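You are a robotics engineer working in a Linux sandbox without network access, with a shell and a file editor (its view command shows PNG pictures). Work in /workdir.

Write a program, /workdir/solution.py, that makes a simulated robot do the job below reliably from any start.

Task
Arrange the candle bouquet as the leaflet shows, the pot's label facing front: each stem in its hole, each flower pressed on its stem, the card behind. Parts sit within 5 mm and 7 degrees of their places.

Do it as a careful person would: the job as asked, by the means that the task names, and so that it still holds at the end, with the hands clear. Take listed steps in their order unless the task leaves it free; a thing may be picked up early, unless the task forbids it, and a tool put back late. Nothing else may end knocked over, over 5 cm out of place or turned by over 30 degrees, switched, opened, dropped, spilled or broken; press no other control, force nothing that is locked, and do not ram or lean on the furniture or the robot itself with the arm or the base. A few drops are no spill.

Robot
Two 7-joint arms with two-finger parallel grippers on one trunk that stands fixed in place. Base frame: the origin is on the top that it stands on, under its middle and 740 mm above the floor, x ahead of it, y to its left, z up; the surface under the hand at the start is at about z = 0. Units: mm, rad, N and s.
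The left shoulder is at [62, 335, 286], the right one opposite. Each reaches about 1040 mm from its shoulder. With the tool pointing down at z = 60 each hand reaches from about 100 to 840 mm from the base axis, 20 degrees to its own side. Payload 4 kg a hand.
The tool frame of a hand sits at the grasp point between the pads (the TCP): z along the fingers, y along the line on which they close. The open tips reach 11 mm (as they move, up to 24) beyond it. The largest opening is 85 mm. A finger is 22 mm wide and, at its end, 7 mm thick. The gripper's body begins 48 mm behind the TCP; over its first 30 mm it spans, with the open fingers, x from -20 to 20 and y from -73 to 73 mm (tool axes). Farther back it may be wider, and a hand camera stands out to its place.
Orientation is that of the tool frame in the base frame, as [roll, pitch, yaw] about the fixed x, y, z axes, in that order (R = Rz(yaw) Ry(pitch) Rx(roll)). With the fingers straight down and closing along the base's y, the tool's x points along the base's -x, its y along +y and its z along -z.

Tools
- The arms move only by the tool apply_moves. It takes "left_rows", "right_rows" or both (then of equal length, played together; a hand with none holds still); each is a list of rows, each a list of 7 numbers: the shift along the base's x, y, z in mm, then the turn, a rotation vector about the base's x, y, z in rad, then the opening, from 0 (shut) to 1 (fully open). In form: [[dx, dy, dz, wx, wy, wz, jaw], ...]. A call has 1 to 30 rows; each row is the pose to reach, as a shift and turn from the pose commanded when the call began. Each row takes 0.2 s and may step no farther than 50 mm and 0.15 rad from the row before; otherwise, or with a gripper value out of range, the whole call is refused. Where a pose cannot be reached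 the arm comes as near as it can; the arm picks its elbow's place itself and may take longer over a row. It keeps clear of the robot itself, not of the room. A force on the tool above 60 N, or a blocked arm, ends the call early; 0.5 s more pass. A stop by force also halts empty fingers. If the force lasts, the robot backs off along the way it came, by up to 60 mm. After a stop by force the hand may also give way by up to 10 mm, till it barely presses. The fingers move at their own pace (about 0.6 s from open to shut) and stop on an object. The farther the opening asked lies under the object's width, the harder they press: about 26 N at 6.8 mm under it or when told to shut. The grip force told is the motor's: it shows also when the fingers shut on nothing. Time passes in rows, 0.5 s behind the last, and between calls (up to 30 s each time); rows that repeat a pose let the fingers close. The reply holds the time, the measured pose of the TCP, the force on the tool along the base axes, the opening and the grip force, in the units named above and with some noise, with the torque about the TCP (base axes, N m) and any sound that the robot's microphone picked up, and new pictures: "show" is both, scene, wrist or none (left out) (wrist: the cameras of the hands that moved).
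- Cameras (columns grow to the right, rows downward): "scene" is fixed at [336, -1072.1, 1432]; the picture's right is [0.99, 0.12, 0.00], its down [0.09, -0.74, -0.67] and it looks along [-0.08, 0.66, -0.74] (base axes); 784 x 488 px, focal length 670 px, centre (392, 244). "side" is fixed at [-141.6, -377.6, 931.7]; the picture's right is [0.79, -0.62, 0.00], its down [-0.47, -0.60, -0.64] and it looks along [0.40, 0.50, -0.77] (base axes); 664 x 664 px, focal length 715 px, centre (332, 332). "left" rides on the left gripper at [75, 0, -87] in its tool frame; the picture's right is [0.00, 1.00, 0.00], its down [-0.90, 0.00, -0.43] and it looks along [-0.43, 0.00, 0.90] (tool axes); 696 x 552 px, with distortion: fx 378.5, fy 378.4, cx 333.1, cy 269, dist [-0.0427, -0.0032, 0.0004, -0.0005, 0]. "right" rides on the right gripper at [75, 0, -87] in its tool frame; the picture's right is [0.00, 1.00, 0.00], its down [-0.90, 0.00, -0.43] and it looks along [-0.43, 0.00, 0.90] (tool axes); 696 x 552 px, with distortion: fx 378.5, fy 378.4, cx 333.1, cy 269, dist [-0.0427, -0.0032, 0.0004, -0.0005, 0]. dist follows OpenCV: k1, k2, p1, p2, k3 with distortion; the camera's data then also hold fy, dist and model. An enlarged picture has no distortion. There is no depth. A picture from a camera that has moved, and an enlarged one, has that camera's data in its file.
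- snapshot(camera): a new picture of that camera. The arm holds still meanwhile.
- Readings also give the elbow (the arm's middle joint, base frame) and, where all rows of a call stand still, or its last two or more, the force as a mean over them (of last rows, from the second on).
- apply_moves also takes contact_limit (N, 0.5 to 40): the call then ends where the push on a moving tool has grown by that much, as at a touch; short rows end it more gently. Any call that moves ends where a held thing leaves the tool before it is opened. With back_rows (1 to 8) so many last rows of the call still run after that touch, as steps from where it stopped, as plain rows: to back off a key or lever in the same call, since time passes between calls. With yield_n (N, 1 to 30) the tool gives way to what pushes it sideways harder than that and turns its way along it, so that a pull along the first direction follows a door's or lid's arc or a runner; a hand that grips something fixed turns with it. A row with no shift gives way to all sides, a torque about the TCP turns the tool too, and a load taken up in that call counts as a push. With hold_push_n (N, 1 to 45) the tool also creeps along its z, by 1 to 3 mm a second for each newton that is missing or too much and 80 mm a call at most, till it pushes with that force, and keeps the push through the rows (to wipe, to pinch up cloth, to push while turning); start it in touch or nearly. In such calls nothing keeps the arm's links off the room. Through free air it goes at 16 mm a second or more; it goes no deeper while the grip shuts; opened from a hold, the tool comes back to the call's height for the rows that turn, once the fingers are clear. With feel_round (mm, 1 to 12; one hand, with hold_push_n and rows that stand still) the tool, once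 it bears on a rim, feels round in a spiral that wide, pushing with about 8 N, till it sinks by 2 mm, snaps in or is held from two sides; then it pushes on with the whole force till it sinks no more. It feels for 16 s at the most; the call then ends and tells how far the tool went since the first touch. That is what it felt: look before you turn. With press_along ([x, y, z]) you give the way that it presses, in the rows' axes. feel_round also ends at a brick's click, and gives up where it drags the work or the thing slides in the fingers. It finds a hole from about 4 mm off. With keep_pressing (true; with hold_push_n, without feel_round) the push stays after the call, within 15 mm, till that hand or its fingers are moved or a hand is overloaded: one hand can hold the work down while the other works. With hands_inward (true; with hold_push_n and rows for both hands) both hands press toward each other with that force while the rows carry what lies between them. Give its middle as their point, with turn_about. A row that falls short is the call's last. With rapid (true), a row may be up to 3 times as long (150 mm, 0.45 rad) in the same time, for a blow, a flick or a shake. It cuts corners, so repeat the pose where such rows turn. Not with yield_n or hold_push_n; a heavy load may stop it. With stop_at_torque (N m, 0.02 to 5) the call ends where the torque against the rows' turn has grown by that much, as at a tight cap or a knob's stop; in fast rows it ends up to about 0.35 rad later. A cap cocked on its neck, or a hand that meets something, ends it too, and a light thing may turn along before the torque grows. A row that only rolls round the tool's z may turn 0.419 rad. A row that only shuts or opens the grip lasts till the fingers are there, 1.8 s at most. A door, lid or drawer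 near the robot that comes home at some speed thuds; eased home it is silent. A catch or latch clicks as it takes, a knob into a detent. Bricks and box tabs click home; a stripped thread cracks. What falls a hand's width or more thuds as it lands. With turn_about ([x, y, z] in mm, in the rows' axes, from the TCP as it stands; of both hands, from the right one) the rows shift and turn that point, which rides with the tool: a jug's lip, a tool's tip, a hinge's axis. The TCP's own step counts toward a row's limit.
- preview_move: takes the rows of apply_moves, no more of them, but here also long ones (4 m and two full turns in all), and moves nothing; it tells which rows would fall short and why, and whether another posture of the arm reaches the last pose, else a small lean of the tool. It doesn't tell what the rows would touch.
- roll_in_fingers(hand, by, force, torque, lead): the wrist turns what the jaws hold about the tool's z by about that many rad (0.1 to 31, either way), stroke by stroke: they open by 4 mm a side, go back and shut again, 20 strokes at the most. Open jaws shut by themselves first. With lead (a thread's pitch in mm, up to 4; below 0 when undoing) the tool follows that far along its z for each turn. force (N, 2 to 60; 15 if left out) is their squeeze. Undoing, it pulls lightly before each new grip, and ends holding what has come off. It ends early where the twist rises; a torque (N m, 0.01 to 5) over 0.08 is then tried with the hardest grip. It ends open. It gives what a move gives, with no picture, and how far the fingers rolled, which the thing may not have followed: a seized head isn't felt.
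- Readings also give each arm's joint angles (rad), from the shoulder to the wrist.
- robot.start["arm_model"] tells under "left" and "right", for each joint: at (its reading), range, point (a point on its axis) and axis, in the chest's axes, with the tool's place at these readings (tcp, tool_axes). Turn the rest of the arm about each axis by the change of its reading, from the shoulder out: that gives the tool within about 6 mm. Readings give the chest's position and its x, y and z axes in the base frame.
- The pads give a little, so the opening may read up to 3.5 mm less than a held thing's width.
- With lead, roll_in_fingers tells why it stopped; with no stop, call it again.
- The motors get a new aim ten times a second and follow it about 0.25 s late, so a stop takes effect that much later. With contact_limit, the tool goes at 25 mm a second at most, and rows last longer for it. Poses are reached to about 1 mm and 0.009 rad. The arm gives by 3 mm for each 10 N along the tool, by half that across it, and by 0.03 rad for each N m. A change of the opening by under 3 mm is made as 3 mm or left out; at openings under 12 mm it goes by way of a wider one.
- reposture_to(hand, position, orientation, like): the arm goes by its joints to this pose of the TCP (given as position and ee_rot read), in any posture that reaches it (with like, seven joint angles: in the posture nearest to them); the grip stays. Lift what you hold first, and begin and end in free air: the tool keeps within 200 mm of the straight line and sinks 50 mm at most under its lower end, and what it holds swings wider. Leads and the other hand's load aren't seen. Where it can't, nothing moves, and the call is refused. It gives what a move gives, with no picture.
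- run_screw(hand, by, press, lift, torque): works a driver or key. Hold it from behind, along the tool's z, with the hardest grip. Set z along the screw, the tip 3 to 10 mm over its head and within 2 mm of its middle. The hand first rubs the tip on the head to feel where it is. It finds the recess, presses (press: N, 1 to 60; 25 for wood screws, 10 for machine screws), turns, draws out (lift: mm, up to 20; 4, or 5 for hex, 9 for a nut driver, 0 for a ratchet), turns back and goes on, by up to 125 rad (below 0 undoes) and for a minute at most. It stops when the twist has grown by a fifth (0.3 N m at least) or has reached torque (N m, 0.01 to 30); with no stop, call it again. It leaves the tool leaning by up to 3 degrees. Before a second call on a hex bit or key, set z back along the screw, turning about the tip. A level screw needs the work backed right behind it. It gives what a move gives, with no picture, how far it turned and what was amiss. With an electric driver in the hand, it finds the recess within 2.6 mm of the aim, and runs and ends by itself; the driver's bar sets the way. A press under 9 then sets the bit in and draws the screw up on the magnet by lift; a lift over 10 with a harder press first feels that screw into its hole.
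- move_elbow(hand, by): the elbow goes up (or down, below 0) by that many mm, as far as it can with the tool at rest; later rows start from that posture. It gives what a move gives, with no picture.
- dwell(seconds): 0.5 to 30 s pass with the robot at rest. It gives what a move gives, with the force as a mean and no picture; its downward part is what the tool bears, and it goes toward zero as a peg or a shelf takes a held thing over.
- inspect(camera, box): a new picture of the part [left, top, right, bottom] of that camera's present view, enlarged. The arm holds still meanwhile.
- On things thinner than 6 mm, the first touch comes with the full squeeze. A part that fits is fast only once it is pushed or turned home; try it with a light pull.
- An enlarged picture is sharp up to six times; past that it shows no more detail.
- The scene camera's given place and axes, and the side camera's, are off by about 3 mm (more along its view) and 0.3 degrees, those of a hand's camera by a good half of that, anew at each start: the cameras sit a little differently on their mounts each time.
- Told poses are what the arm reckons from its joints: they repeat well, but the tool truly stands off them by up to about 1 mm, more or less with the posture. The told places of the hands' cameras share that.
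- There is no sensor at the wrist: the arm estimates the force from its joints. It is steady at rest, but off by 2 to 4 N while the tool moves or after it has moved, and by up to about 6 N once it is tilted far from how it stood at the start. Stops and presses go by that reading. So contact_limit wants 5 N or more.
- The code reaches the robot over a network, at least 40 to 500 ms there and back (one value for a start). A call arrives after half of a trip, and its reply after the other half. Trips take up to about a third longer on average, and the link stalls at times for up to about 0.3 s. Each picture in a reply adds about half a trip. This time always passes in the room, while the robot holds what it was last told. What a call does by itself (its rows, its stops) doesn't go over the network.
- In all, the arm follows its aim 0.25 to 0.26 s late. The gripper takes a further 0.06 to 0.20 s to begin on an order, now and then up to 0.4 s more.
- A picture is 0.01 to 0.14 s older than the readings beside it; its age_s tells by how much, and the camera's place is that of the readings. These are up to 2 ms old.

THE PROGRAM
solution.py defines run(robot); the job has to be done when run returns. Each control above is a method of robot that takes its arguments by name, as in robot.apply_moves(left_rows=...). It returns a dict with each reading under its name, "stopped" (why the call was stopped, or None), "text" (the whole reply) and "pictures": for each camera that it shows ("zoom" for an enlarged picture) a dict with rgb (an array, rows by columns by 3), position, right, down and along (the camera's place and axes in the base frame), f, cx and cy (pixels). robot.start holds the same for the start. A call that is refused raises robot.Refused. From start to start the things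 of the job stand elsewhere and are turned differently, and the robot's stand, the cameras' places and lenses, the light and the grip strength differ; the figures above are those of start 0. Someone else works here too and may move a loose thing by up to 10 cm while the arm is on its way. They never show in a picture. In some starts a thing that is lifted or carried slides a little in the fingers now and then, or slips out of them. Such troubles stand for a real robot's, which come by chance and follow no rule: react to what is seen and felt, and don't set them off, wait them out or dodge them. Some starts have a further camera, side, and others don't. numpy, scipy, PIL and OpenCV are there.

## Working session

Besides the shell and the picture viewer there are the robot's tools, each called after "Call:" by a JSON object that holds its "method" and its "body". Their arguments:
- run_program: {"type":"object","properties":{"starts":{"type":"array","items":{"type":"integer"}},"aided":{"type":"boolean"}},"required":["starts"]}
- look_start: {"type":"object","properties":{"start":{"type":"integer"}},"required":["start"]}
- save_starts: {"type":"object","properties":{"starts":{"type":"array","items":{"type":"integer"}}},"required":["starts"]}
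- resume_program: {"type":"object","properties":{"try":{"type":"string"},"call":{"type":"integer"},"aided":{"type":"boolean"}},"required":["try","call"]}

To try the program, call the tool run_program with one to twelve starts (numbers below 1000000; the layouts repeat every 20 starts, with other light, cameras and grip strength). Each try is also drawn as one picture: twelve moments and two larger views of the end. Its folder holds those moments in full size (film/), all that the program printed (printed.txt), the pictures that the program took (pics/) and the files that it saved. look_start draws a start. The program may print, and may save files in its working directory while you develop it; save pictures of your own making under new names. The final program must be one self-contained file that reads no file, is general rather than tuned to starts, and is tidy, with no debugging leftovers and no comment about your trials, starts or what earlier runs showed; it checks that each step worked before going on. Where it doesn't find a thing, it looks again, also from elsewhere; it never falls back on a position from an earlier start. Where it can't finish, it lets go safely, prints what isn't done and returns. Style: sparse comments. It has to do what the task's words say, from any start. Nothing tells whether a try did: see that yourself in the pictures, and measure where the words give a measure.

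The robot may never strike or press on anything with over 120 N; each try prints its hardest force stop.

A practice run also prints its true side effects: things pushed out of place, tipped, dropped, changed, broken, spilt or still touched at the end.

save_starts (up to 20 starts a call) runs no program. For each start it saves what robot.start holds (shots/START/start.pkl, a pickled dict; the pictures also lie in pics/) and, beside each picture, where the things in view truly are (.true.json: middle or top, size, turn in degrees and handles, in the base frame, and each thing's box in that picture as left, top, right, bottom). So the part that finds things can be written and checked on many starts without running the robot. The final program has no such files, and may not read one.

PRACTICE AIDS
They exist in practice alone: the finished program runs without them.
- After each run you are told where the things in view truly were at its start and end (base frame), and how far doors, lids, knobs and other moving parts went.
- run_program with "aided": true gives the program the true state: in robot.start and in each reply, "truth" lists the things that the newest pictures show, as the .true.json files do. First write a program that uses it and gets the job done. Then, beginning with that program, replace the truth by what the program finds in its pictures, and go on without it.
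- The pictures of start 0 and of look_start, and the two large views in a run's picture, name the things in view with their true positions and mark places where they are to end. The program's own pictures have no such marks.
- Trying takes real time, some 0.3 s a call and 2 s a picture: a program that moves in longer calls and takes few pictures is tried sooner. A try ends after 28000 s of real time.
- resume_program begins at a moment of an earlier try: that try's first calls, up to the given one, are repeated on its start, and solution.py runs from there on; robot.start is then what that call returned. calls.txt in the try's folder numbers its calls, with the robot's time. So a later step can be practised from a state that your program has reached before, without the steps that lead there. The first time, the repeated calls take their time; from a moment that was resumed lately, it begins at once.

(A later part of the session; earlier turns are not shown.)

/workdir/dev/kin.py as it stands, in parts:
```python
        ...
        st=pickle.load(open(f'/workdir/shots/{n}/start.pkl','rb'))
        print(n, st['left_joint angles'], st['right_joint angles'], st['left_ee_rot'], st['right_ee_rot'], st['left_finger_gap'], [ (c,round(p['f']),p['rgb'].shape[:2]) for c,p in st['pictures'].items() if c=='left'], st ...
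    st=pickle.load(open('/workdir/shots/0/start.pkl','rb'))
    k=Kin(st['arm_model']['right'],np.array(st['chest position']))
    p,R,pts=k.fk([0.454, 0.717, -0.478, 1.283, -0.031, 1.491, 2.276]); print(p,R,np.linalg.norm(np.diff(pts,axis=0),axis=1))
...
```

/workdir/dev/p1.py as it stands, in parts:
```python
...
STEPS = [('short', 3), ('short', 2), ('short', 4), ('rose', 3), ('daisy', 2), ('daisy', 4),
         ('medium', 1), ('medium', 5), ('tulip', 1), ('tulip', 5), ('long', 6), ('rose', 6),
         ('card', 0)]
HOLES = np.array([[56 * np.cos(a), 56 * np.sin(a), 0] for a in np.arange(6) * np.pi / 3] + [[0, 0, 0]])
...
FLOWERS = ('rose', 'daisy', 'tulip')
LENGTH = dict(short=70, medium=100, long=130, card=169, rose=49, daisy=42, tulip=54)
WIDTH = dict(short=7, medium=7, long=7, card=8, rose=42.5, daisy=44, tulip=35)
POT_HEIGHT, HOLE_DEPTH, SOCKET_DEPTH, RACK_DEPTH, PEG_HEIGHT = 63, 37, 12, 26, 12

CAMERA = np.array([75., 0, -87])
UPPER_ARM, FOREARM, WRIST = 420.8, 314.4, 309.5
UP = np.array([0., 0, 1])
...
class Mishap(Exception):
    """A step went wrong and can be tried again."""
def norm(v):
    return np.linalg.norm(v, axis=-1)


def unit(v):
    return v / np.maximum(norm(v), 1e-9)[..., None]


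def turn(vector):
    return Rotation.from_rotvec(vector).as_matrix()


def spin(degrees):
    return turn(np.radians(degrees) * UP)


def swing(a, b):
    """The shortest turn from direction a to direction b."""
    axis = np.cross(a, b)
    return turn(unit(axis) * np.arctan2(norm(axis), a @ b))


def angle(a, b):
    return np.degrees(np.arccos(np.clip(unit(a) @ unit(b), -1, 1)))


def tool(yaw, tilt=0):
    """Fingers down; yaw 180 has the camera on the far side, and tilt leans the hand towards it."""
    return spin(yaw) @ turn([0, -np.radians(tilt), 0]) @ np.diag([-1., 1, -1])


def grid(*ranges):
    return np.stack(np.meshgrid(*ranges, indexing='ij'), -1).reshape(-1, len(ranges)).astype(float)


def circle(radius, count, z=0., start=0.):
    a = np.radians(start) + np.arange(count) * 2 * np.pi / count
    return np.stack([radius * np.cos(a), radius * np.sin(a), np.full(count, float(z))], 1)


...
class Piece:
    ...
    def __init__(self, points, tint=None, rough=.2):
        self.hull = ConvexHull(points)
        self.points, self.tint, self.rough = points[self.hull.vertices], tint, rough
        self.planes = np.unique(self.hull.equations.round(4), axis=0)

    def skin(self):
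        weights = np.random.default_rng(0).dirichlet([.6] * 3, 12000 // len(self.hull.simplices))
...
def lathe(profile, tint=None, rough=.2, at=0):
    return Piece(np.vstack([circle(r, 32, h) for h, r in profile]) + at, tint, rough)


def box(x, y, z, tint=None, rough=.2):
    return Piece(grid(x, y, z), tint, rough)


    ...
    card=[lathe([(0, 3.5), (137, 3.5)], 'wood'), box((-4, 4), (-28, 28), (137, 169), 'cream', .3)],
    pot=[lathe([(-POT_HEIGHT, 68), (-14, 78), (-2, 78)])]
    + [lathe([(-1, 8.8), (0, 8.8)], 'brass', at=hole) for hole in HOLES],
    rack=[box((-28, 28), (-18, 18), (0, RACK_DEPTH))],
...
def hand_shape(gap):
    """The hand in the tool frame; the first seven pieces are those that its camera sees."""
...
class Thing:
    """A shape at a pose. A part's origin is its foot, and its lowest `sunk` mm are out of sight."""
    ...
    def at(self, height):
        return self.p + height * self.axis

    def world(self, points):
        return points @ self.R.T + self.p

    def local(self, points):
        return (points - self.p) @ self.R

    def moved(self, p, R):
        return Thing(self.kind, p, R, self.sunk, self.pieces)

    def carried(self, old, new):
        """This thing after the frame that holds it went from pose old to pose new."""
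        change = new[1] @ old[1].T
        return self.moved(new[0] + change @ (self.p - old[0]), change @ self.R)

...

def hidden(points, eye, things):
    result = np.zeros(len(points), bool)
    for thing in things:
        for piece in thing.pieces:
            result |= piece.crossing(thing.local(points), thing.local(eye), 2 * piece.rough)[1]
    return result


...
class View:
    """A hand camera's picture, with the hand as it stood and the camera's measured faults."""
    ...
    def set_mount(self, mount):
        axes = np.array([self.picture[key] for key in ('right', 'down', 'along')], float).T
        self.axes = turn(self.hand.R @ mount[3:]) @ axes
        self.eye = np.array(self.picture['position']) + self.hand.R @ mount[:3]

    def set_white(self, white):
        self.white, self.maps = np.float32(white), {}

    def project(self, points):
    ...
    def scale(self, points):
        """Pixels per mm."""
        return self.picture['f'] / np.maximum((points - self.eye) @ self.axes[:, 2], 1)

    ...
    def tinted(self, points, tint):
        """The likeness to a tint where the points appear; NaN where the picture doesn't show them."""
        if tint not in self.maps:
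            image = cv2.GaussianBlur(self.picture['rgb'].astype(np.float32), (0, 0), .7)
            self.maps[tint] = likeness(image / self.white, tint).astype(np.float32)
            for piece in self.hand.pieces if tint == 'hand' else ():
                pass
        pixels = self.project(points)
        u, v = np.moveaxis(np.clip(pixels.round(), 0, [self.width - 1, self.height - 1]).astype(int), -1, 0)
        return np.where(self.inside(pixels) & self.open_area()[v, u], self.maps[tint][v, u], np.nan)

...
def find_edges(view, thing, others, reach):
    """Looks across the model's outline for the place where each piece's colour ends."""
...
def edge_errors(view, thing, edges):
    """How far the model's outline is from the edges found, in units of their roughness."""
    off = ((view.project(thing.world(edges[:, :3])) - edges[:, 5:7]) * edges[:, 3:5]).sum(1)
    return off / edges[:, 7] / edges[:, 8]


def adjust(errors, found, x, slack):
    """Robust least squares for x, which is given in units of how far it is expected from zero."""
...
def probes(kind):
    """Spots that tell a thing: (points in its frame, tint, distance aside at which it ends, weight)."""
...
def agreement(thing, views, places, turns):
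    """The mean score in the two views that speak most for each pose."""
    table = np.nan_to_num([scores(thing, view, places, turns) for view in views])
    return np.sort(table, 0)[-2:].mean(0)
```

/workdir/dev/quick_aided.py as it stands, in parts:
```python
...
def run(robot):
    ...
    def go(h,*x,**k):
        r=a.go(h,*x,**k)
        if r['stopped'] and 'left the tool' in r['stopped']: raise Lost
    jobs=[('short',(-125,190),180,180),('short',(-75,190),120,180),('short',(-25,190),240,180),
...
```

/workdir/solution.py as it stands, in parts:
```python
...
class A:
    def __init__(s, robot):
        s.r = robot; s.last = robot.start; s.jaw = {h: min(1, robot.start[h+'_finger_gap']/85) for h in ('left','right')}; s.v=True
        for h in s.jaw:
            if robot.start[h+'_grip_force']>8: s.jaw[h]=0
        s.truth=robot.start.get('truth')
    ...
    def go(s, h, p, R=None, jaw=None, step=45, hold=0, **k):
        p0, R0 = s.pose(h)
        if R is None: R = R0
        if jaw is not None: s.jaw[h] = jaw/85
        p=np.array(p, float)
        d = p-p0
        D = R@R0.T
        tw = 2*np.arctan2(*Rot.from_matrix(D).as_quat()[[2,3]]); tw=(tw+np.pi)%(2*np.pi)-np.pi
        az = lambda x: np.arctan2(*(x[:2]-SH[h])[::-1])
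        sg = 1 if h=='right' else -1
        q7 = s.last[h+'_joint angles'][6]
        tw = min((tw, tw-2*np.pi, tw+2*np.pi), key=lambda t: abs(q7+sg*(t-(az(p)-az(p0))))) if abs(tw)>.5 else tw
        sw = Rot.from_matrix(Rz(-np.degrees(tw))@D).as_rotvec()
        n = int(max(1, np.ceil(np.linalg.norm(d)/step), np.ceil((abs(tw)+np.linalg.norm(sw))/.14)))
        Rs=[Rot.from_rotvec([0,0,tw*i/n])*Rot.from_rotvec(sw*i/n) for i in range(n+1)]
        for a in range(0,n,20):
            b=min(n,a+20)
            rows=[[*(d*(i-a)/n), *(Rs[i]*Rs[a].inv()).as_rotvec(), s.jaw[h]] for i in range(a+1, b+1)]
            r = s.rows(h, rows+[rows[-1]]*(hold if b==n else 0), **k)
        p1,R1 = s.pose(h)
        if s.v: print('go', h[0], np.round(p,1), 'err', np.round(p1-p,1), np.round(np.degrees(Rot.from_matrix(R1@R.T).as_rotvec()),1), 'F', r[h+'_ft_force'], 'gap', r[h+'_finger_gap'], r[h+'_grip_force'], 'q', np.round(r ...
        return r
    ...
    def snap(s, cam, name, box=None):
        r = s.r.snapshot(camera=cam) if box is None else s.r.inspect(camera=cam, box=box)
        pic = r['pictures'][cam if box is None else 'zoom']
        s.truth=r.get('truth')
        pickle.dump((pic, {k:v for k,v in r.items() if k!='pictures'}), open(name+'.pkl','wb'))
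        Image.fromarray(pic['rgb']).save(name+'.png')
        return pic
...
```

View /workdir/dev/m.png

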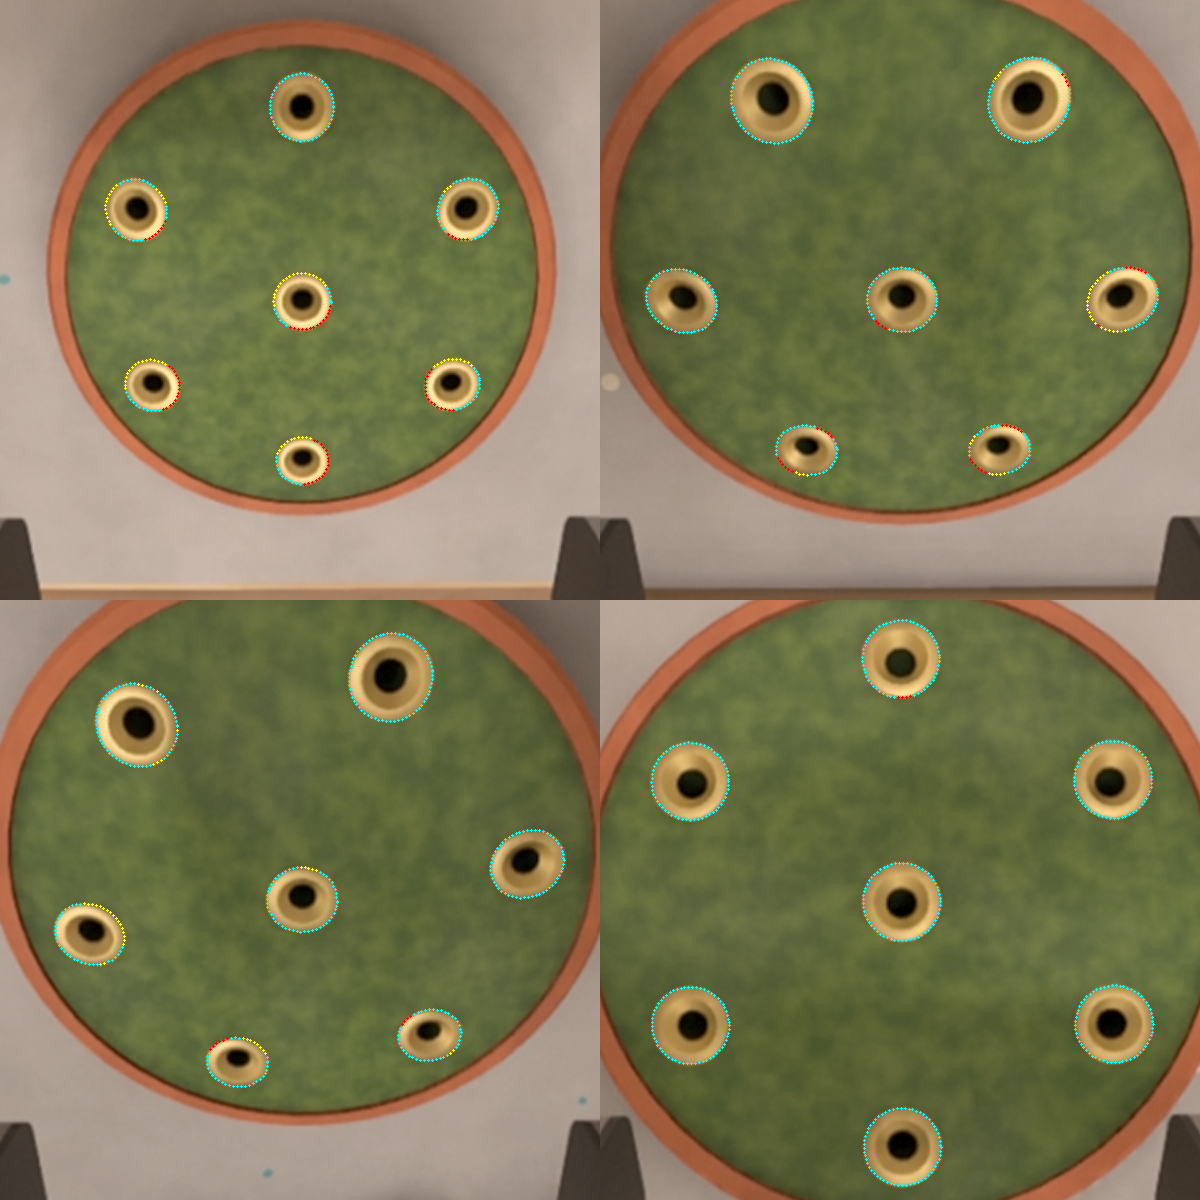

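```bash
cd /workdir; python3 - <<'E'
s=open('dev/p1.py').read()
s=s.replace("""            for piece in self.hand.pieces if tint == 'hand' else ():
                pass
""","")
s=s.replace("lathe([(-1, 8.8), (0, 8.8)], 'brass', at=hole)","lathe([(-.3, 8.7), (0, 8.7)], 'brass', at=hole)")
s=s.replace("POT_HEIGHT, HOLE_DEPTH, SOCKET_DEPTH, RACK_DEPTH, PEG_HEIGHT = 63, 37, 12, 26, 12","POT_HEIGHT, HOLE_DEPTH, SOCKET_DEPTH, RACK_DEPTH, PEG_HEIGHT = 61, 35, 12, 26, 12")
s=s.replace("(-14, 78), (-2, 78)])]","(-12, 78), (-.5, 78)])]")
s=s.replace("""        self.planes = np.unique(self.hull.equations.round(4), axis=0)
""","""        self.planes = np.unique(self.hull.equations.round(4), axis=0)
        self.middle, self.half = (points.max(0) + points.min(0)) / 2, np.ptp(points, axis=0) / 2
""")
s=s.replace("""def hidden(points""","""def clearance(cloud, things, floor):
    \"\"\"The least distance of the things from the cloud's points and from the floor, up to 30.\"\"\"
    least = 30
    for thing in things:
        bottom = min(thing.world(piece.points)[:, 2].min() for piece in thing.pieces)
        least = min(least, bottom - floor)
        points = thing.local(cloud[cloud[:, 2] > bottom - 30])
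        for piece in thing.pieces:
            near = points[(abs(points - piece.middle) < piece.half + 30).all(1)]
            if len(near):
                least = min(least, (near @ piece.planes[:, :3].T + piece.planes[:, 3]).max(1).min())
    return least


def hidden(points""")
open('dev/p1.py','w').write(s)
E
cat > dev/p2.py <<'E'


def best_poses(thing, views, places, turns, least, apart=25):
    """The best-scoring poses, no two at nearly one place, as (score, thing)."""
    turns = np.broadcast_to(turns, (len(places), 3, 3))
    values = agreement(thing, views, places, turns)
    found = []
    while values.max(initial=0) > least:
        best = values.argmax()
        found.append((values[best], thing.moved(places[best], turns[best])))
        values[norm(places - places[best]) < apart] = 0
    return found


def search(thing, views, places, turns, least):
    """Tries every place with every turn; places that lack the thing's main colour are skipped."""
    points, tint = probes(thing.kind)[0][:2]
    points = points[points[:, 2] > thing.sunk]
    spots = places[:, None] + points[len(points) // 2:][:1] @ turns[0].T
    places = places[np.nan_to_num([view.tinted(spots, tint)[:, 0] for view in views]).max(0) > .3]
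    if not len(places):
        return []
    return best_poses(thing, views, np.repeat(places, len(turns), 0), np.tile(turns, (len(places), 1, 1)), least)


# ---------------------------------------------------------------- arms

class Arm:
    """One arm with its hand and camera. A pose is a pair of position and rotation matrix."""

    def __init__(self, robot, name, readings):
        self.robot, self.name, self.readings = robot, name, readings
        self.side = 1 if name == 'left' else -1
        joints = np.array(robot.start['arm_model'][name]['point'])
        self.shoulder = robot.start['chest position'] + np.append(joints[0, :2], joints[1, 2])
        self.gap = min(85, self.read('finger_gap'))
        self.mount, self.white, self.load = np.zeros(6), np.full(3, 145.), None
        self.lens, self.lens_pose = robot.start['pictures'][name], self.pose

    def read(self, key):
        return np.array(self.readings[f'{self.name}_{key}'])

    @property
    def pose(self):
        return self.read('position'), Rotation.from_euler('xyz', self.read('ee_rot')).as_matrix()

    def hand(self, pose=None, gap=None):
        gap = self.read('finger_gap') if gap is None else gap
        return Thing('hand', *(pose or self.pose), pieces=hand_shape(int(np.clip(gap, 0, 85))))

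    def held(self, pose=None):
        return self.load.carried((np.zeros(3), np.eye(3)), pose or self.pose)

    def hold(self, thing):
        self.load = thing.carried(self.pose, (np.zeros(3), np.eye(3)))

    def posture(self, p, R):
        """With the elbow up: the room left in the joints (under 0: out of reach) and the hand's roll."""
        reach = p - WRIST * R[:, 2] - self.shoulder
        distance, way = norm(reach), unit(reach)
        cos = np.clip((UPPER_ARM ** 2 + distance ** 2 - FOREARM ** 2) / (2 * UPPER_ARM * distance), -1, 1)
        elbow = UPPER_ARM * (cos * way + np.sqrt(1 - cos ** 2) * unit(UP - way * way[2]))
        forearm = unit(reach - elbow) @ R
        bend, roll = np.arccos(forearm[2]), np.arctan2(forearm[1], forearm[0])
        room = min((distance - 258) / 40, (718 - distance) / 50, (norm(reach[:2]) - 110) / 50,
                   (bend - .35) / .3, (1.98 - bend) / .2, (2.4 - abs(roll)) / .6)
        return room, roll

    def line(self, a, b, step):
        """Poses from a to b, rolling the way that keeps the last joint within its range."""
        change = b[1] @ a[1].T
        twist = np.arctan2(change[1, 0] - change[0, 1], change[0, 0] + change[1, 1])
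        lean = Rotation.from_matrix(turn(-twist * UP) @ change).as_rotvec()
        options = []
        for twist in (twist, twist - np.sign(twist) * 2 * np.pi)[:1 + (abs(twist) > .5)]:
            count = int(max(norm(b[0] - a[0]) / step, (abs(twist) + norm(lean)) / .13)) + 1
            poses = [(a[0] + t * (b[0] - a[0]), turn(t * twist * UP) @ turn(t * lean) @ a[1])
                     for t in np.arange(1, count + 1) / count]
            rolls = np.unwrap([-self.side * self.read('joint angles')[6]]
                              + [self.posture(*pose)[1] for pose in poses])
            options.append((abs(rolls[-1]), poses))
        return min(options, key=lambda option: option[0])[1]

    def play(self, poses, **options):
        """Goes through the poses; returns the replies' text, or raises if the load is lost."""
        text, start = '', self.pose
        for first in range(0, len(poses), 20):
            chunk = poses[first:first + 20]
            rows = [[*map(float, p - start[0]), *map(float, Rotation.from_matrix(R @ start[1].T).as_rotvec()),
                     float(np.clip(self.gap / 85, 0, 1))] for p, R in chunk]
            reply = self.robot.apply_moves(**{f'{self.name}_rows': rows}, **options)
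            self.readings.update(reply)
            text, start = text + reply['text'], chunk[-1]
            if reply['stopped']:
                break
        if self.load and self.read('finger_gap') < .6 * WIDTH[self.load.kind] or 'left the tool' in text:
            raise Mishap('it slipped out of the fingers')
        return text

    def move(self, p, R=None, step=None, **options):
        R = self.pose[1] if R is None else R
        return self.play(self.line(self.pose, (p, R), step or (32 if self.load else 45)), **options)

    def settle(self, p, R):
        """Moves to a pose and trims what is left of the error."""
        for tolerance in (.5, .7, 3):
            self.move(p, R)
            if norm(self.pose[0] - p) < tolerance and angle(self.pose[1][:, 0], R[:, 0]) < tolerance:
                return
        raise Mishap('the arm did not get there')

    def lower(self, distance, limit, step=3):
        """Goes down till the push grows by limit; tells whether it did."""
        self.move(self.pose[0] - distance * UP, step=step, contact_limit=limit)
        return bool(self.readings['stopped'])

    def jaws(self, gap):
        self.gap = gap
        self.play([self.pose] * 3)

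    def expected_view(self, pose):
        """The view that the camera will have at a pose; its pixels are not valid."""
        change = pose[1] @ self.lens_pose[1].T
        lens = dict(self.lens, position=pose[0] + pose[1] @ CAMERA,
                    **{key: change @ self.lens[key] for key in ('right', 'down', 'along')})
        return self.view_of(lens, pose)

    def view_of(self, picture, pose):
        hand = self.hand(pose)
        hand.pieces = hand.pieces[:7]
        return View(picture, hand, self.mount, self.white)

    def look(self, points=None, margin=12):
        """A picture, enlarged about the points if any are given."""
        if points is None:
            return self.view_of(self.robot.snapshot(camera=self.name)['pictures'][self.name], self.pose)
        view = self.expected_view(self.pose)
        pixels, size = view.project(points), np.array([view.width, view.height])
        span = np.ptp(pixels, axis=0) + 2 * margin * view.scale(points).mean()
        span = size * np.clip((span / size).max(), 1 / 6, 1)
        corner = np.clip((pixels.min(0) + pixels.max(0) - span) / 2, 0, size - span)
        reply = self.robot.inspect(camera=self.name, box=[int(v) for v in (*corner, *(corner + span))])
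        return self.view_of(reply['pictures']['zoom'], self.pose)
E
cat > dev/p3.py <<'E'


# ---------------------------------------------------------------- the job

ORIGIN = np.zeros(3), np.eye(3)


def grips(kind):
    """Ways to hold a part, as (cost, pose of the tool in the part's frame)."""
    height = dict(rose=36, daisy=33, tulip=37, short=67).get(kind, LENGTH[kind] - 6)
    liked = 22 if kind in FLOWERS else 15 if kind == 'card' else 0
    for yaw, tilt in product((90, 270) if kind == 'card' else range(0, 360, 15), (0, 15, 22, 30)):
        if tilt > 15 or kind not in FLOWERS:
            yield abs(tilt - liked) / 20, (height * UP, tool(yaw, tilt))


def opening(kind):
    return WIDTH[kind] + (16 if kind in FLOWERS else 20)


class Job:
    def __init__(self, robot):
        readings = dict(robot.start)
        self.arms = [Arm(robot, name, readings) for name in ('left', 'right')]
        self.fixtures = [Thing('post', [0, 0, 0])] + [Thing('post', [*arm.shoulder[:2], 0]) for arm in self.arms]
        self.backdrop = np.zeros((0, 3))
        self.pot, self.floor, self.loose = None, 100, []
        self.placed = {}
        self.home = {arm: (np.array([400., 200 * arm.side, 390]), tool(180)) for arm in self.arms}

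    # ---- what is where

    def in_pot(self):
        return {step: part.carried(ORIGIN, (self.pot.p, self.pot.R)) for step, part in self.placed.items()}

    def things(self, *but):
        things = self.fixtures + self.loose + ([self.pot] if self.pot else [])
        things += [part for step, part in self.in_pot().items() if step not in but]
        return [thing for thing in things if thing not in but]

    def obstacles(self, arm, *but):
        others = [other.hand() for other in self.arms if other is not arm]
        return np.vstack([self.backdrop] + [thing.cloud() for thing in self.things(*but) + others])

    def note(self, step, part):
        self.placed[step] = part.carried((self.pot.p, self.pot.R), ORIGIN)

    def stem_in(self, hole):
        return next(step for step in STEPS if step[1] == hole)

    def seat(self, step):
        """The part where it belongs, upright."""
        kind, hole = step
        foot = self.pot.world(HOLES[hole]) - HOLE_DEPTH * UP
        if kind in FLOWERS:
            return Thing(kind, foot + (LENGTH[self.stem_in(hole)[0]] - SOCKET_DEPTH) * UP, self.pot.R)
        return Thing(kind, foot, self.pot.R, HOLE_DEPTH + 1)

    # ---- getting about

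    def travel(self, arm, p, R):
        """Goes up, over and down, no higher than it takes to pass everything."""
        cloud, here, routes = self.obstacles(arm), arm.pose, []
        for height in max(here[0][2], p[2]) + np.arange(0, 260, 20):
            a, b = (np.append(here[0][:2], height), here[1]), (np.append(p[:2], height), R)
            poses = arm.line(a, b, 15)
            room = min(arm.posture(*pose)[0] for pose in poses)
            free = min(clearance(cloud, [arm.hand(pose)] + ([arm.held(pose)] if arm.load else []), self.floor)
                       for pose in [a] + poses)
            routes.append((min(free, 18) + 2 * np.clip(room, -2, 0), -height, a, b))
            if routes[-1][0] >= 18:
                break
        for pose in max(routes, key=lambda route: route[:2])[2:] + ((p, R),):
            if norm(pose[0] - arm.pose[0]) > 2 or norm((pose[1] - arm.pose[1]).ravel()) > .03:
                arm.move(*pose)
                if arm.readings['stopped'] or norm(pose[0] - arm.pose[0]) > 15:
                    raise Mishap('the arm was stopped on its way')

    def park(self, arm):
        self.travel(arm, *self.home[arm])

    def use(self, arm):
        for other in self.arms:
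            if other is not arm:
                self.park(other)

    def go_see(self, arm, target, merit, distances=(200, 260)):
        """Brings the camera to the free viewpoint on target whose sight line has the most merit."""
        cloud, options = self.obstacles(arm), []
        for yaw, tilt, distance in product(range(0, 360, 15), (-22, 0, 22), distances):
            R = tool(yaw, tilt)
            sight = R @ unit(np.array([-.3, 0, 1]))
            p = target - distance * sight - R @ CAMERA
            room = arm.posture(p, R)[0]
            if room > 0:
                options.append((merit(sight, R) + min(room, 1) / 2 - distance / 500, p, R))
        for _, p, R in sorted(options, key=lambda option: -option[0]):
            if clearance(cloud, [arm.hand((p, R))], self.floor) > 20:
                return self.travel(arm, p, R)
        raise Mishap('there is no place to look from')

    # ---- the pot

    def spot_pot(self, views, height):
        places = grid(np.arange(100, 750, 3), np.arange(-600, 600, 3), [height])
        for _, pot in search(Thing('pot', ORIGIN[0]), views, places, [np.eye(3)], .25)[:4]:
            near = pot.p + grid(np.arange(-6, 7, 1.5), np.arange(-6, 7, 1.5), [0])
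            for _, pot in search(pot, views, near, [spin(a) for a in range(-30, 30, 3)], .3)[:1]:
                return pot

    def find_pot(self):
        for x, y, z in ((400, 200, 390), (520, 200, 330), (330, 420, 390), (300, 200, 390)):
            views = []
            for arm in self.arms:
                self.travel(arm, np.array([x, y * arm.side, z], float), tool(180))
                views.append(arm.look())
            self.pot = self.spot_pot(views, 73)
            if self.pot:
                break
        else:
            raise Mishap('the pot was not found')
        self.floor = self.pot.p[2] - POT_HEIGHT
        self.home = {arm: (np.array([max(self.pot.p[0] + 45, 340), self.pot.p[1] + 330 * arm.side, 390]), tool(180))
                     for arm in self.arms}
        self.fixtures.append(Thing('rack', self.pot.p - POT_HEIGHT * UP, pieces=[box((-170, 170), (-400, 400), (0, 1))]))
        self.fixtures.pop()

    def calibrate(self, arm):
        """Measures the camera's colour cast and how it sits on the hand, from views of the pot."""
        self.use(arm)
        views, seen = [], []
        for _ in range(4):
            self.go_see(arm, self.pot.p, lambda sight, R: min([norm((R - old).ravel()) for old in seen] or [R[0, 0]]),
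                        (230,))
            seen.append(arm.pose[1])
            views.append(arm.look(self.pot.world(circle(70, 12))) if views else arm.look())
        board = self.pot.world(np.vstack([circle(r, 60, -POT_HEIGHT) for r in (110, 130, 150)]))
        board = board[~hidden(board, views[0].eye, [self.pot, views[0].hand])]
        colours = views[0].colours(views[0].project(board)[None])[0] * views[0].white
        greyest = np.argsort(np.ptp(colours, axis=1) / (colours.sum(1) + 1))[:len(colours) // 2]
        arm.white = np.median(colours[greyest], 0)
        play, x = np.array([2, 2, 2, .004, .004, .004, 5, 5, 5, .1]), np.zeros(10)

        def posed(x):
            for view in views:
                view.set_mount((x * play)[:6])
            return self.pot.moved(self.pot.p + (x * play)[6:9], turn(x[9] * play[9] * UP) @ self.pot.R)

        def errors(x):
            pot = posed(x)
            return np.concatenate([edge_errors(view, pot, e) for view, e in zip(views, edges)])

        for view in views:
            view.set_white(arm.white)
        for reach in (5, 4, 2.5, 1.2, .7):
            pot = posed(x)
            edges = [find_edges(view, pot, [view.hand], reach) for view in views]
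            x = adjust(errors, np.vstack(edges)[:, 9], x, 1.5 + 4 * reach)
        if np.mean((abs(errors(x)) < 3) * np.vstack(edges)[:, 9]) < .5:
            raise Mishap('the pot was not seen well')
        arm.mount, self.pot = (x * play)[:6], posed(x)
        self.floor = self.pot.p[2] - POT_HEIGHT

    def track_pot(self, arm):
        """Measures the pot afresh from where the hand is."""
        view = arm.look(self.pot.world(circle(70, 12)))
        others = self.things(self.pot) + ([arm.held()] if arm.load else [])
        pot, (match,) = fit(self.pot, [view], others, [3, 3, .5, .01, .01, 2])
        if match < .45:
            raise Mishap('the pot is not where it was')
        self.pot = pot

    # ---- the loose parts

    def survey(self):
        """Finds the parts that are not in the pot."""
        views = []
        for arm in self.arms:
            self.use(arm)
            self.travel(arm, self.pot.p * [1, 1, 0] + [-10, 110 * arm.side, 360], tool(180, -10))
            views.append(arm.look())
            self.park(arm)
            views.append(arm.look())
        area = self.pot.p * [1, 1, 0] + grid(np.arange(-220, 220, 2), np.arange(-460, 460, 2), [self.floor])
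        area = area[norm((area - self.pot.p)[:, :2]) > 85]
        found = []
        for kind in LENGTH:
            standing = Thing(kind, ORIGIN[0], sunk=-1 if kind in FLOWERS else RACK_DEPTH + 1)
            places = area + (PEG_HEIGHT if kind in FLOWERS else 1) * UP
            turns = [spin(a) for a in range(-90, 90, 15)] if kind == 'card' else [np.eye(3)]
            found += search(standing, views, places, turns, .4)
        self.loose = []
        for _, part in sorted(found, key=lambda item: -item[0]):
            wanted = sum(step[0] == part.kind for step in STEPS if step not in self.placed)
            if (sum(other.kind == part.kind for other in self.loose) < wanted
                    and all(norm(other.p - part.p) > 25 for other in self.loose)):
                self.loose.append(part)
                self.fixtures.append(Thing('peg' if part.kind in FLOWERS else 'rack', [*part.p[:2], self.floor]))
        back = max(thing.p[0] + 40 for thing in self.loose + [self.pot.moved(self.pot.p + [120, 0, 0], self.pot.R)])
        slope = grid([0], np.arange(-300, 300, 15), np.arange(0, 290, 10))
        self.backdrop = slope + slope[:, 2:] * [.7, 0, 0] + [back, self.pot.p[1], self.floor]

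    # ---- planning

    def placing(self, arm, step, load, cloud):
        """The best way to set down a load (given in the tool frame), as (cost, tool pose), or None."""
        seat, options = self.seat(step), []
        for degrees in (0, 180) if seat.kind == 'card' else range(0, 360, 15):
            R = spin(degrees) @ seat.R @ load.R.T
            p = seat.p - R @ load.p
            room = min(arm.posture(p + rise * UP, R)[0] for rise in (0, 130))
            if room > 0:
                options.append((1 - min(room, 1) + (1 - R[0, 0]) / 10, p, R))
        best = None
        for cost, p, R in sorted(options, key=lambda option: option[0]):
            if best and cost > best[0]:
                break
            free = min(clearance(cloud, [arm.hand((p + rise * UP, R), opening(seat.kind))], self.floor)
                       for rise in (0, 25))
            cost += max(0, 12 - free) / 8
            if free > 3 and (not best or cost < best[0]):
                best = cost, (p, R)
        return best

    def picking(self, arm, step, part, goal_cloud):
        """The best way to take a part so that it can be set down, as (cost, tool pose), or None."""
        cloud, options, placings = self.obstacles(arm, part), [], {}
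        for cost, (p, R) in grips(part.kind):
            pose = part.world(p), part.R @ R
            room = min(arm.posture(pose[0] + rise * UP, pose[1])[0] for rise in (0, 150))
            if room > 0:
                options.append((cost + 1 - min(room, 1) + (1 - pose[1][0, 0]) / 10, pose))
        best = None
        for cost, pose in sorted(options, key=lambda option: option[0]):
            if best and cost > best[0]:
                break
            free = min(clearance(cloud, [arm.hand((pose[0] + rise * UP, pose[1]), gap)], self.floor)
                       for rise, gap in ((0, WIDTH[part.kind]), (0, opening(part.kind)), (30, opening(part.kind))))
            if free < 3:
                continue
            load = part.carried(pose, ORIGIN)
            key = tuple(np.append(load.axis * 50, load.p).round())
            if key not in placings:
                placings[key] = self.placing(arm, step, load, goal_cloud)
            if placings[key]:
                cost += max(0, 12 - free) / 8 + placings[key][0]
                if not best or cost < best[0]:
                    best = cost, pose
        return best

    def goal_cloud(self, step):
        skipped = (self.pot, self.stem_in(step[1]))
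        return np.vstack([self.backdrop] + [thing.cloud() for thing in self.things(*skipped)])

    # ---- one step

    def grip(self, arm, kind):
        """Shuts on the part; wax is squeezed by degrees, and only till it is held well."""
        width = WIDTH[kind]
        if kind in FLOWERS:
            arm.jaws(width + 2)
            for under in (5, 8, 11, 14):
                arm.jaws(width - under)
                if arm.read('grip_force') > 17:
                    break
        else:
            arm.jaws(0)
        if abs(arm.read('finger_gap') - width + 1) > 4:
            raise Mishap('the fingers missed it')

    def pick(self, step):
        kind, cloud = step[0], self.goal_cloud(step)
        parts = [part for part in self.loose if part.kind == kind]
        if not parts:
            raise Mishap('it was not found')
        part = min(parts, key=lambda part: norm(part.p - self.seat(step).p))
        for arm in sorted(self.arms, key=lambda arm: arm.side * (self.pot.p[1] - part.p[1])):
            self.use(arm)
            plan = self.picking(arm, step, part, cloud)
            if plan:
                break
        else:
            raise Mishap('it cannot be reached')
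        p, R = plan[1]
        rise = part.top[2] - p[2] + 50
        arm.gap = opening(kind)
        self.travel(arm, p + rise * UP, R)
        view = arm.look(np.array([part.at(max(part.sunk, 0)), part.top]), 25)
        start = best_poses(part, [view], part.p + grid(np.arange(-8, 8), np.arange(-8, 8), [0]), part.R, .1)
        seen, (match,) = fit(part, [view], self.things(part), [6, 6, .6, 1.5, 1.5, 15],
                             start=start[0][1] if start else None)
        if match < .45:
            raise Mishap('it is not where it was')
        p, R = seen.world(part.local(p)), seen.R @ part.R.T @ R
        self.loose.remove(part)
        arm.settle(p + (rise - 20) * UP, R)
        if arm.lower(rise - 20, 10, 5):
            raise Mishap('the fingers hit something')
        self.grip(arm, kind)
        arm.hold(seen)
        arm.move(p + 35 * UP, step=12)
        return arm

    def check_load(self, arm, view):
        """Measures how the part sits in the fingers."""
        p, R = arm.pose
        part = arm.held()
        part.sunk = -np.inf
        part, (match,) = fit(part, [view], [], [2, 1, 1.5, 2, 3, 1], p, R, held=True)
        if match < .3:
            raise Mishap('it is not seen in the fingers')
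        arm.hold(part)

    def check_placed(self, arm, step, view):
        """Measures a part in the pot, which may lean a little in its hole."""
        part, pivot = self.seat(step), self.pot.world(HOLES[step[1]]) - HOLE_DEPTH / 2 * UP
        turns = turn(np.radians(grid(np.arange(-2.4, 2.5, .3), np.arange(-2.4, 2.5, .3), [0])))
        start = best_poses(part, [view], pivot + turns @ (part.p - pivot), turns @ part.R, .1)
        others = self.things(step, self.pot) + ([arm.held()] if arm.load else [])
        part, (match,) = fit(part, [view], others, [.4, .4, .5, 1.5, 1.5, 5], pivot,
                             start=start[0][1] if start else None)
        if match < .3:
            raise Mishap(f'the {step[0]} is not seen in its place')
        self.note(step, part)
        return part

    def aim(self, arm, step, foot):
        """The tool pose at which the load stands upright with its foot at a point."""
        part = arm.held()
        R = swing(part.axis, UP) @ arm.pose[1]
        if part.kind == 'card':
            across = self.pot.R.T @ R @ arm.load.R[:, 0]
            R = turn(-np.arctan(across[1] / across[0]) * UP) @ R
        return foot - R @ arm.load.p, R

    def hover(self, arm, step, rise):
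        plan = self.placing(arm, step, arm.load, self.goal_cloud(step))
        if not plan:
            raise Mishap('its place cannot be reached')
        self.travel(arm, plan[1][0] + rise * UP, plan[1][1])
        part = arm.held()
        self.check_load(arm, arm.look(np.array([part.p, part.top]), 20))
        self.track_pot(arm)

    def let_go(self, arm):
        kind, arm.load = arm.load.kind, None
        arm.jaws(opening(kind))

    def plant(self, arm, step):
        self.hover(arm, step, HOLE_DEPTH + 30)
        mouth = self.pot.world(HOLES[step[1]])
        arm.settle(*self.aim(arm, step, mouth + 12 * UP))
        arm.lower(12 + HOLE_DEPTH + 1, 8)
        if arm.held().p[2] > mouth[2] - 15:
            raise Mishap('it missed the hole')
        self.let_go(arm)

    def press_on(self, arm, step):
        self.hover(arm, step, SOCKET_DEPTH + 25)
        below = self.stem_in(step[1])
        top = self.seat(below).top
        tip = self.check_placed(arm, below, arm.look(np.array([top, top - 25 * UP]), 15)).top
        arm.settle(*self.aim(arm, step, tip + 8 * UP))
        arm.lower(8 + 7, 8, 2)
        if arm.held().p[2] > tip[2] - 4:
            raise Mishap('it missed the stem')
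        p, R = self.aim(arm, step, top - 7 * UP)
        text = arm.move(p, R)
        for depth in (7, 9, 11, 13):
            text += arm.move(p - depth * UP, R, step=2)
            if 'snap' in text or arm.read('ft_force')[2] > 26:
                break
        arm.move(arm.pose[0] + max(arm.read('ft_force')[2], 0) * .25 * UP)
        if 'snap' not in text:
            raise Mishap('it did not snap on')
        self.let_go(arm)

    def do(self, step):
        arm = self.pick(step)
        (self.press_on if step[0] in FLOWERS else self.plant)(arm, step)
        part = self.seat(step)
        self.note(step, part)
        arm.move(arm.pose[0] + (part.top[2] - arm.pose[0][2] + 55) * UP, step=20)
        self.check_placed(arm, step, arm.look(np.array([part.at(max(part.sunk, 0)), part.top]), 25))

    def work(self):
        self.find_pot()
        for arm in self.arms:
            self.calibrate(arm)
        self.survey()
        for step in STEPS:
            self.do(step)
        for arm in self.arms:
            self.park(arm)


def run(robot):
    Job(robot).work()
E
python3 - <<'E'
s=open('/workdir/dev/p3.py').read()
a=s.index("        self.fixtures.append(Thing('rack', self.pot.p - POT"); b=s.index("\n    def calibrate")
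s=s[:a]+s[b:]
s=s.replace("self.pot, self.floor, self.loose = None, 100, []","self.pot, self.floor, self.loose = None, 200, []")
s=s.replace("""        self.floor = self.pot.p[2] - POT_HEIGHT
        self.home""","""        self.home""").replace("""        arm.mount, self.pot = (x * play)[:6], posed(x)
        self.floor = self.pot.p[2] - POT_HEIGHT
""","""        arm.mount, self.pot = (x * play)[:6], posed(x)
""").replace("""        area = self.pot.p * [1, 1, 0] + grid(""","""        self.floor = self.pot.p[2] - POT_HEIGHT
        area = self.pot.p * [1, 1, 0] + grid(""").replace("None, 200, []","None, 150, []").replace("(230,))","(240, 280))")
open('/workdir/dev/p3.py','w').write(s)
E
cat > dev/dbg.py <<'E'


# ======== practice only ========
import pickle as _pk, time as _tm, traceback as _tb
np.set_printoptions(precision=1, suppress=True, linewidth=200)
_L = open('log.txt', 'a', buffering=1); _REC = []; _S = dict(n=0, truth=None, job=None, tag='', clock=0)
def _log(*a): print(f"{_S['clock']:6.1f}", *a, file=_L)
_NAME = dict(short='short', medium='medium', long='long', rose='rose', daisy='daisy', tulip='tulip', card='card', pot='flower pot')
def _truth(t):
    c = [x for x in _S['truth'] or [] if _NAME[t.kind] in x['name']]
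    m = t.p if t.kind == 'pot' else t.at(LENGTH[t.kind] / 2)
    if not c: return None, None
    x = min(c, key=lambda x: norm(np.array(x['centre']) - m))
    return x, m - x['centre']
def _pack(t): return (t.kind, t.p, t.R, t.sunk)
def _pv(v): return dict(n=v.picture['n'], p=v.hand.p, R=v.hand.R, gap=v.picture['gap'], mount=v.mount_, white=v.white)
_sm = View.set_mount
def _set_mount(self, m): self.mount_ = np.array(m); _sm(self, m)
View.set_mount = _set_mount
class _Spy:
    def __init__(s, r): s.r = r; s.start = r.start; s.Refused = r.Refused
    def __getattr__(s, name):
        def call(**k):
            r = getattr(s.r, name)(**k)
            _S['clock'] = r.get('clock', _S['clock'])
            if r.get('truth') is not None: _S['truth'] = r['truth']
            for pic in (r.get('pictures') or {}).values():
                pic['n'] = _S['n']; _S['n'] += 1
                pic['gap'] = float(_S['job'].arms[0].readings[k['camera'] + '_finger_gap']) if 'camera' in k else 0
                _REC.append(('pic', pic['n'], _S['tag'], r.get('truth')))
            if name not in ('snapshot', 'inspect', 'preview_move'):
                h = 'left' if 'left_rows' in k or k.get('hand') == 'left' else 'right'
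                ex = [l[:70] for l in r['text'].split('\n') if l and not l.startswith(('left_', 'right_', 'chest', 'clock', 'left j', 'right j', 'truth'))]
                _log('    .', h[0], len(k.get(h + '_rows', [])), np.array(r[h + '_position']), 'F', np.array(r[h + '_ft_force']), 'g', r[h + '_finger_gap'], r[h + '_grip_force'], 'q', np.array(r[h + '_joint angles']), ex or '')
            return r
        return call
_fit = fit
def fit(thing, views, others, play, pivot=None, frame=np.eye(3), start=None, held=False, **k):
    t = _tm.process_time()
    out = _fit(thing, views, others, play, pivot, frame, start, held, **k)
    x, e = _truth(out[0])
    _REC.append(('fit', _S['tag'], dict(thing=_pack(thing), views=[_pv(v) for v in views], others=[_pack(o) for o in others if o.kind != 'hand'], play=play, pivot=pivot, frame=frame, start=start and _pack(start), held=held, out=_pack(out[0]), match=out[1], truth=x, k=k)))
    _log('  fit', _S['tag'], thing.kind, 'pic', [v.picture['n'] for v in views], 'moved', out[0].p - thing.p, 'tilt %.1f' % angle(out[0].axis, UP), 'match', np.round(np.array(out[1]) * 100), 'err', e, x and x['tilt'], '%.1fs' % (_tm.process_time() - t))
    return out
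def _wrap(name):
    f = getattr(Job, name)
    def g(self, *a, **k):
        old = _S['tag']; _S['tag'] = name; _S['job'] = self
        if name not in ('check_load', 'check_placed', 'track_pot'): _log(name, [getattr(x, 'name', x) for x in a if isinstance(x, (tuple, Arm, str))])
        try: out = f(self, *a, **k)
        except Mishap as e:
            if not hasattr(e, 'told'):
                e.told = True; _log('MISHAP in', name, e); print('MISHAP', _S['clock'], name, [x for x in a if isinstance(x, (tuple, str))], e)
            raise
        finally: _S['tag'] = old
        if name == 'calibrate': _log('  mount', a[0].mount[:3], np.degrees(a[0].mount[3:]).round(2).tolist(), 'pot', self.pot.p, 'white', a[0].white)
        if name == 'survey':
            _REC.append(('survey', _S['n'], _pack(self.pot), [(x.mount, x.white) for x in self.arms], [_pack(t) for t in self.loose]))
            for t in self.loose: _log('  found', t.kind, t.p, t.axis)
        return out
    setattr(Job, name, g)
for _n in 'find_pot calibrate survey pick grip plant press_on do check_load check_placed track_pot face_front recover refind_pot review confirm lay_down label_side turn_pot'.split():
    if hasattr(Job, _n): _wrap(_n)
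_run = run
def run(robot):
    try: _run(_Spy(robot))
    except Exception:
        _log(_tb.format_exc()); print(_tb.format_exc()[-400:])
    finally:
        _pk.dump(_REC, open('rec.pkl', 'wb')); print('t', _S['clock'], 'pics', _S['n'], 'cpu %.0f' % _tm.process_time())
E
cat > dev/mk.sh <<'E'
#!/bin/sh
cd /workdir; cat dev/p1.py dev/p2.py dev/p3.py > dev/main.py; python3 -m py_compile dev/main.py || exit 1
if [ "$1" = final ]; then cp dev/main.py solution.py; else cat dev/main.py "$@" dev/dbg.py > solution.py; fi
E
chmod +x dev/mk.sh; dev/mk.sh; wc -l dev/main.py
```

```text
964 dev/main.py
```

Call:
{"method": "run_program", "body": {"starts": [5], "aided": true}}

```text
start 5: the program ran to its end; ended at 156 s after 78 calls; force stops 0; side effects: none; picture: runs/011_start5/film.png
truly, at the start (base frame, mm): long stem middle [488.0, 120.0, 78.0], turned -90.0 degrees; medium stem middle [389.0, 121.0, 63.0], turned -90.0 degrees; medium stem middle [439.0, 121.0, 63.0], turned -90.0 degrees; short stem middle [290.0, 120.0, 48.0], turned -90.0 degrees; short stem middle [240.0, 120.0, 48.0], turned -90.0 degrees; short stem middle [340.0, 120.0, 48.0], turned -90.0 degrees; card pick middle [367.0, 228.0, 98.0], turned -90.0 degrees; wax rose middle [365.0, -370.0, 49.0], turned -90.0 degrees; wax tulip middle [460.0, -370.0, 51.0], turned -90.0 degrees; wax tulip middle [270.0, -275.0, 51.0], turned -90.0 degrees; wax daisy middle [270.0, -370.0, 45.0], turned -90.0 degrees; wax rose middle [460.0, -275.0, 49.0], turned -90.0 degrees; wax daisy middle [365.0, -275.0, 45.0], turned -90.0 degrees; flower pot middle [365.0, -70.0, 44.0], turned -90.0 degrees; bouquet leaflet middle [639.0, -98.0, 133.0], turned -90.0 degrees; pale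 work board middle [365.0, -70.0, 19.0], turned -90.0 degrees
truly, at the end (base frame, mm): long stem middle [488.0, 120.0, 78.0], turned -90.0 degrees; medium stem middle [389.0, 121.0, 63.0], turned -90.0 degrees; medium stem middle [439.0, 121.0, 63.0], turned -90.0 degrees; short stem middle [309.0, -70.0, 73.0], turned -85.0 degrees; short stem middle [240.0, 120.0, 48.0], turned -90.0 degrees; short stem middle [340.0, 120.0, 48.0], turned -90.0 degrees; card pick middle [368.0, 228.0, 98.0], turned -90.0 degrees; wax rose middle [365.0, -370.0, 49.0], turned -90.0 degrees; wax tulip middle [460.0, -370.0, 51.0], turned -90.0 degrees; wax tulip middle [270.0, -275.0, 51.0], turned -90.0 degrees; wax daisy middle [270.0, -370.0, 45.0], turned -90.0 degrees; wax rose middle [460.0, -275.0, 49.0], turned -90.0 degrees; wax daisy middle [365.0, -275.0, 45.0], turned -90.0 degrees; flower pot middle [365.0, -70.0, 44.0], turned -90.0 degrees; pale work board middle [365.0, -70.0, 19.0], turned -90.0 degrees; bouquet leaflet middle [639.0, -98.0, 133.0], turned -90.0 degrees
MISHAP 155.6 pick [('short', 2)] it is not where it was
^^^^^^
  File "solution.py", line 1014, in g
    try: out = f(self, *a, **k)
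               ~^^^^^^^^^^^^^^^
  File "solution.py", line 945, in do
    arm = self.pick(step)
  File "solution.py", line 1014, in g
    try: out = f(self, *a, **k)
               ~^^^^^^^^^^^^^^^
  File "solution.py", line 859, in pick
    raise Mishap('it is not where it was')
<run_path>.Mishap: it is not where it was

t 155.6 pics 19 cpu 16
```

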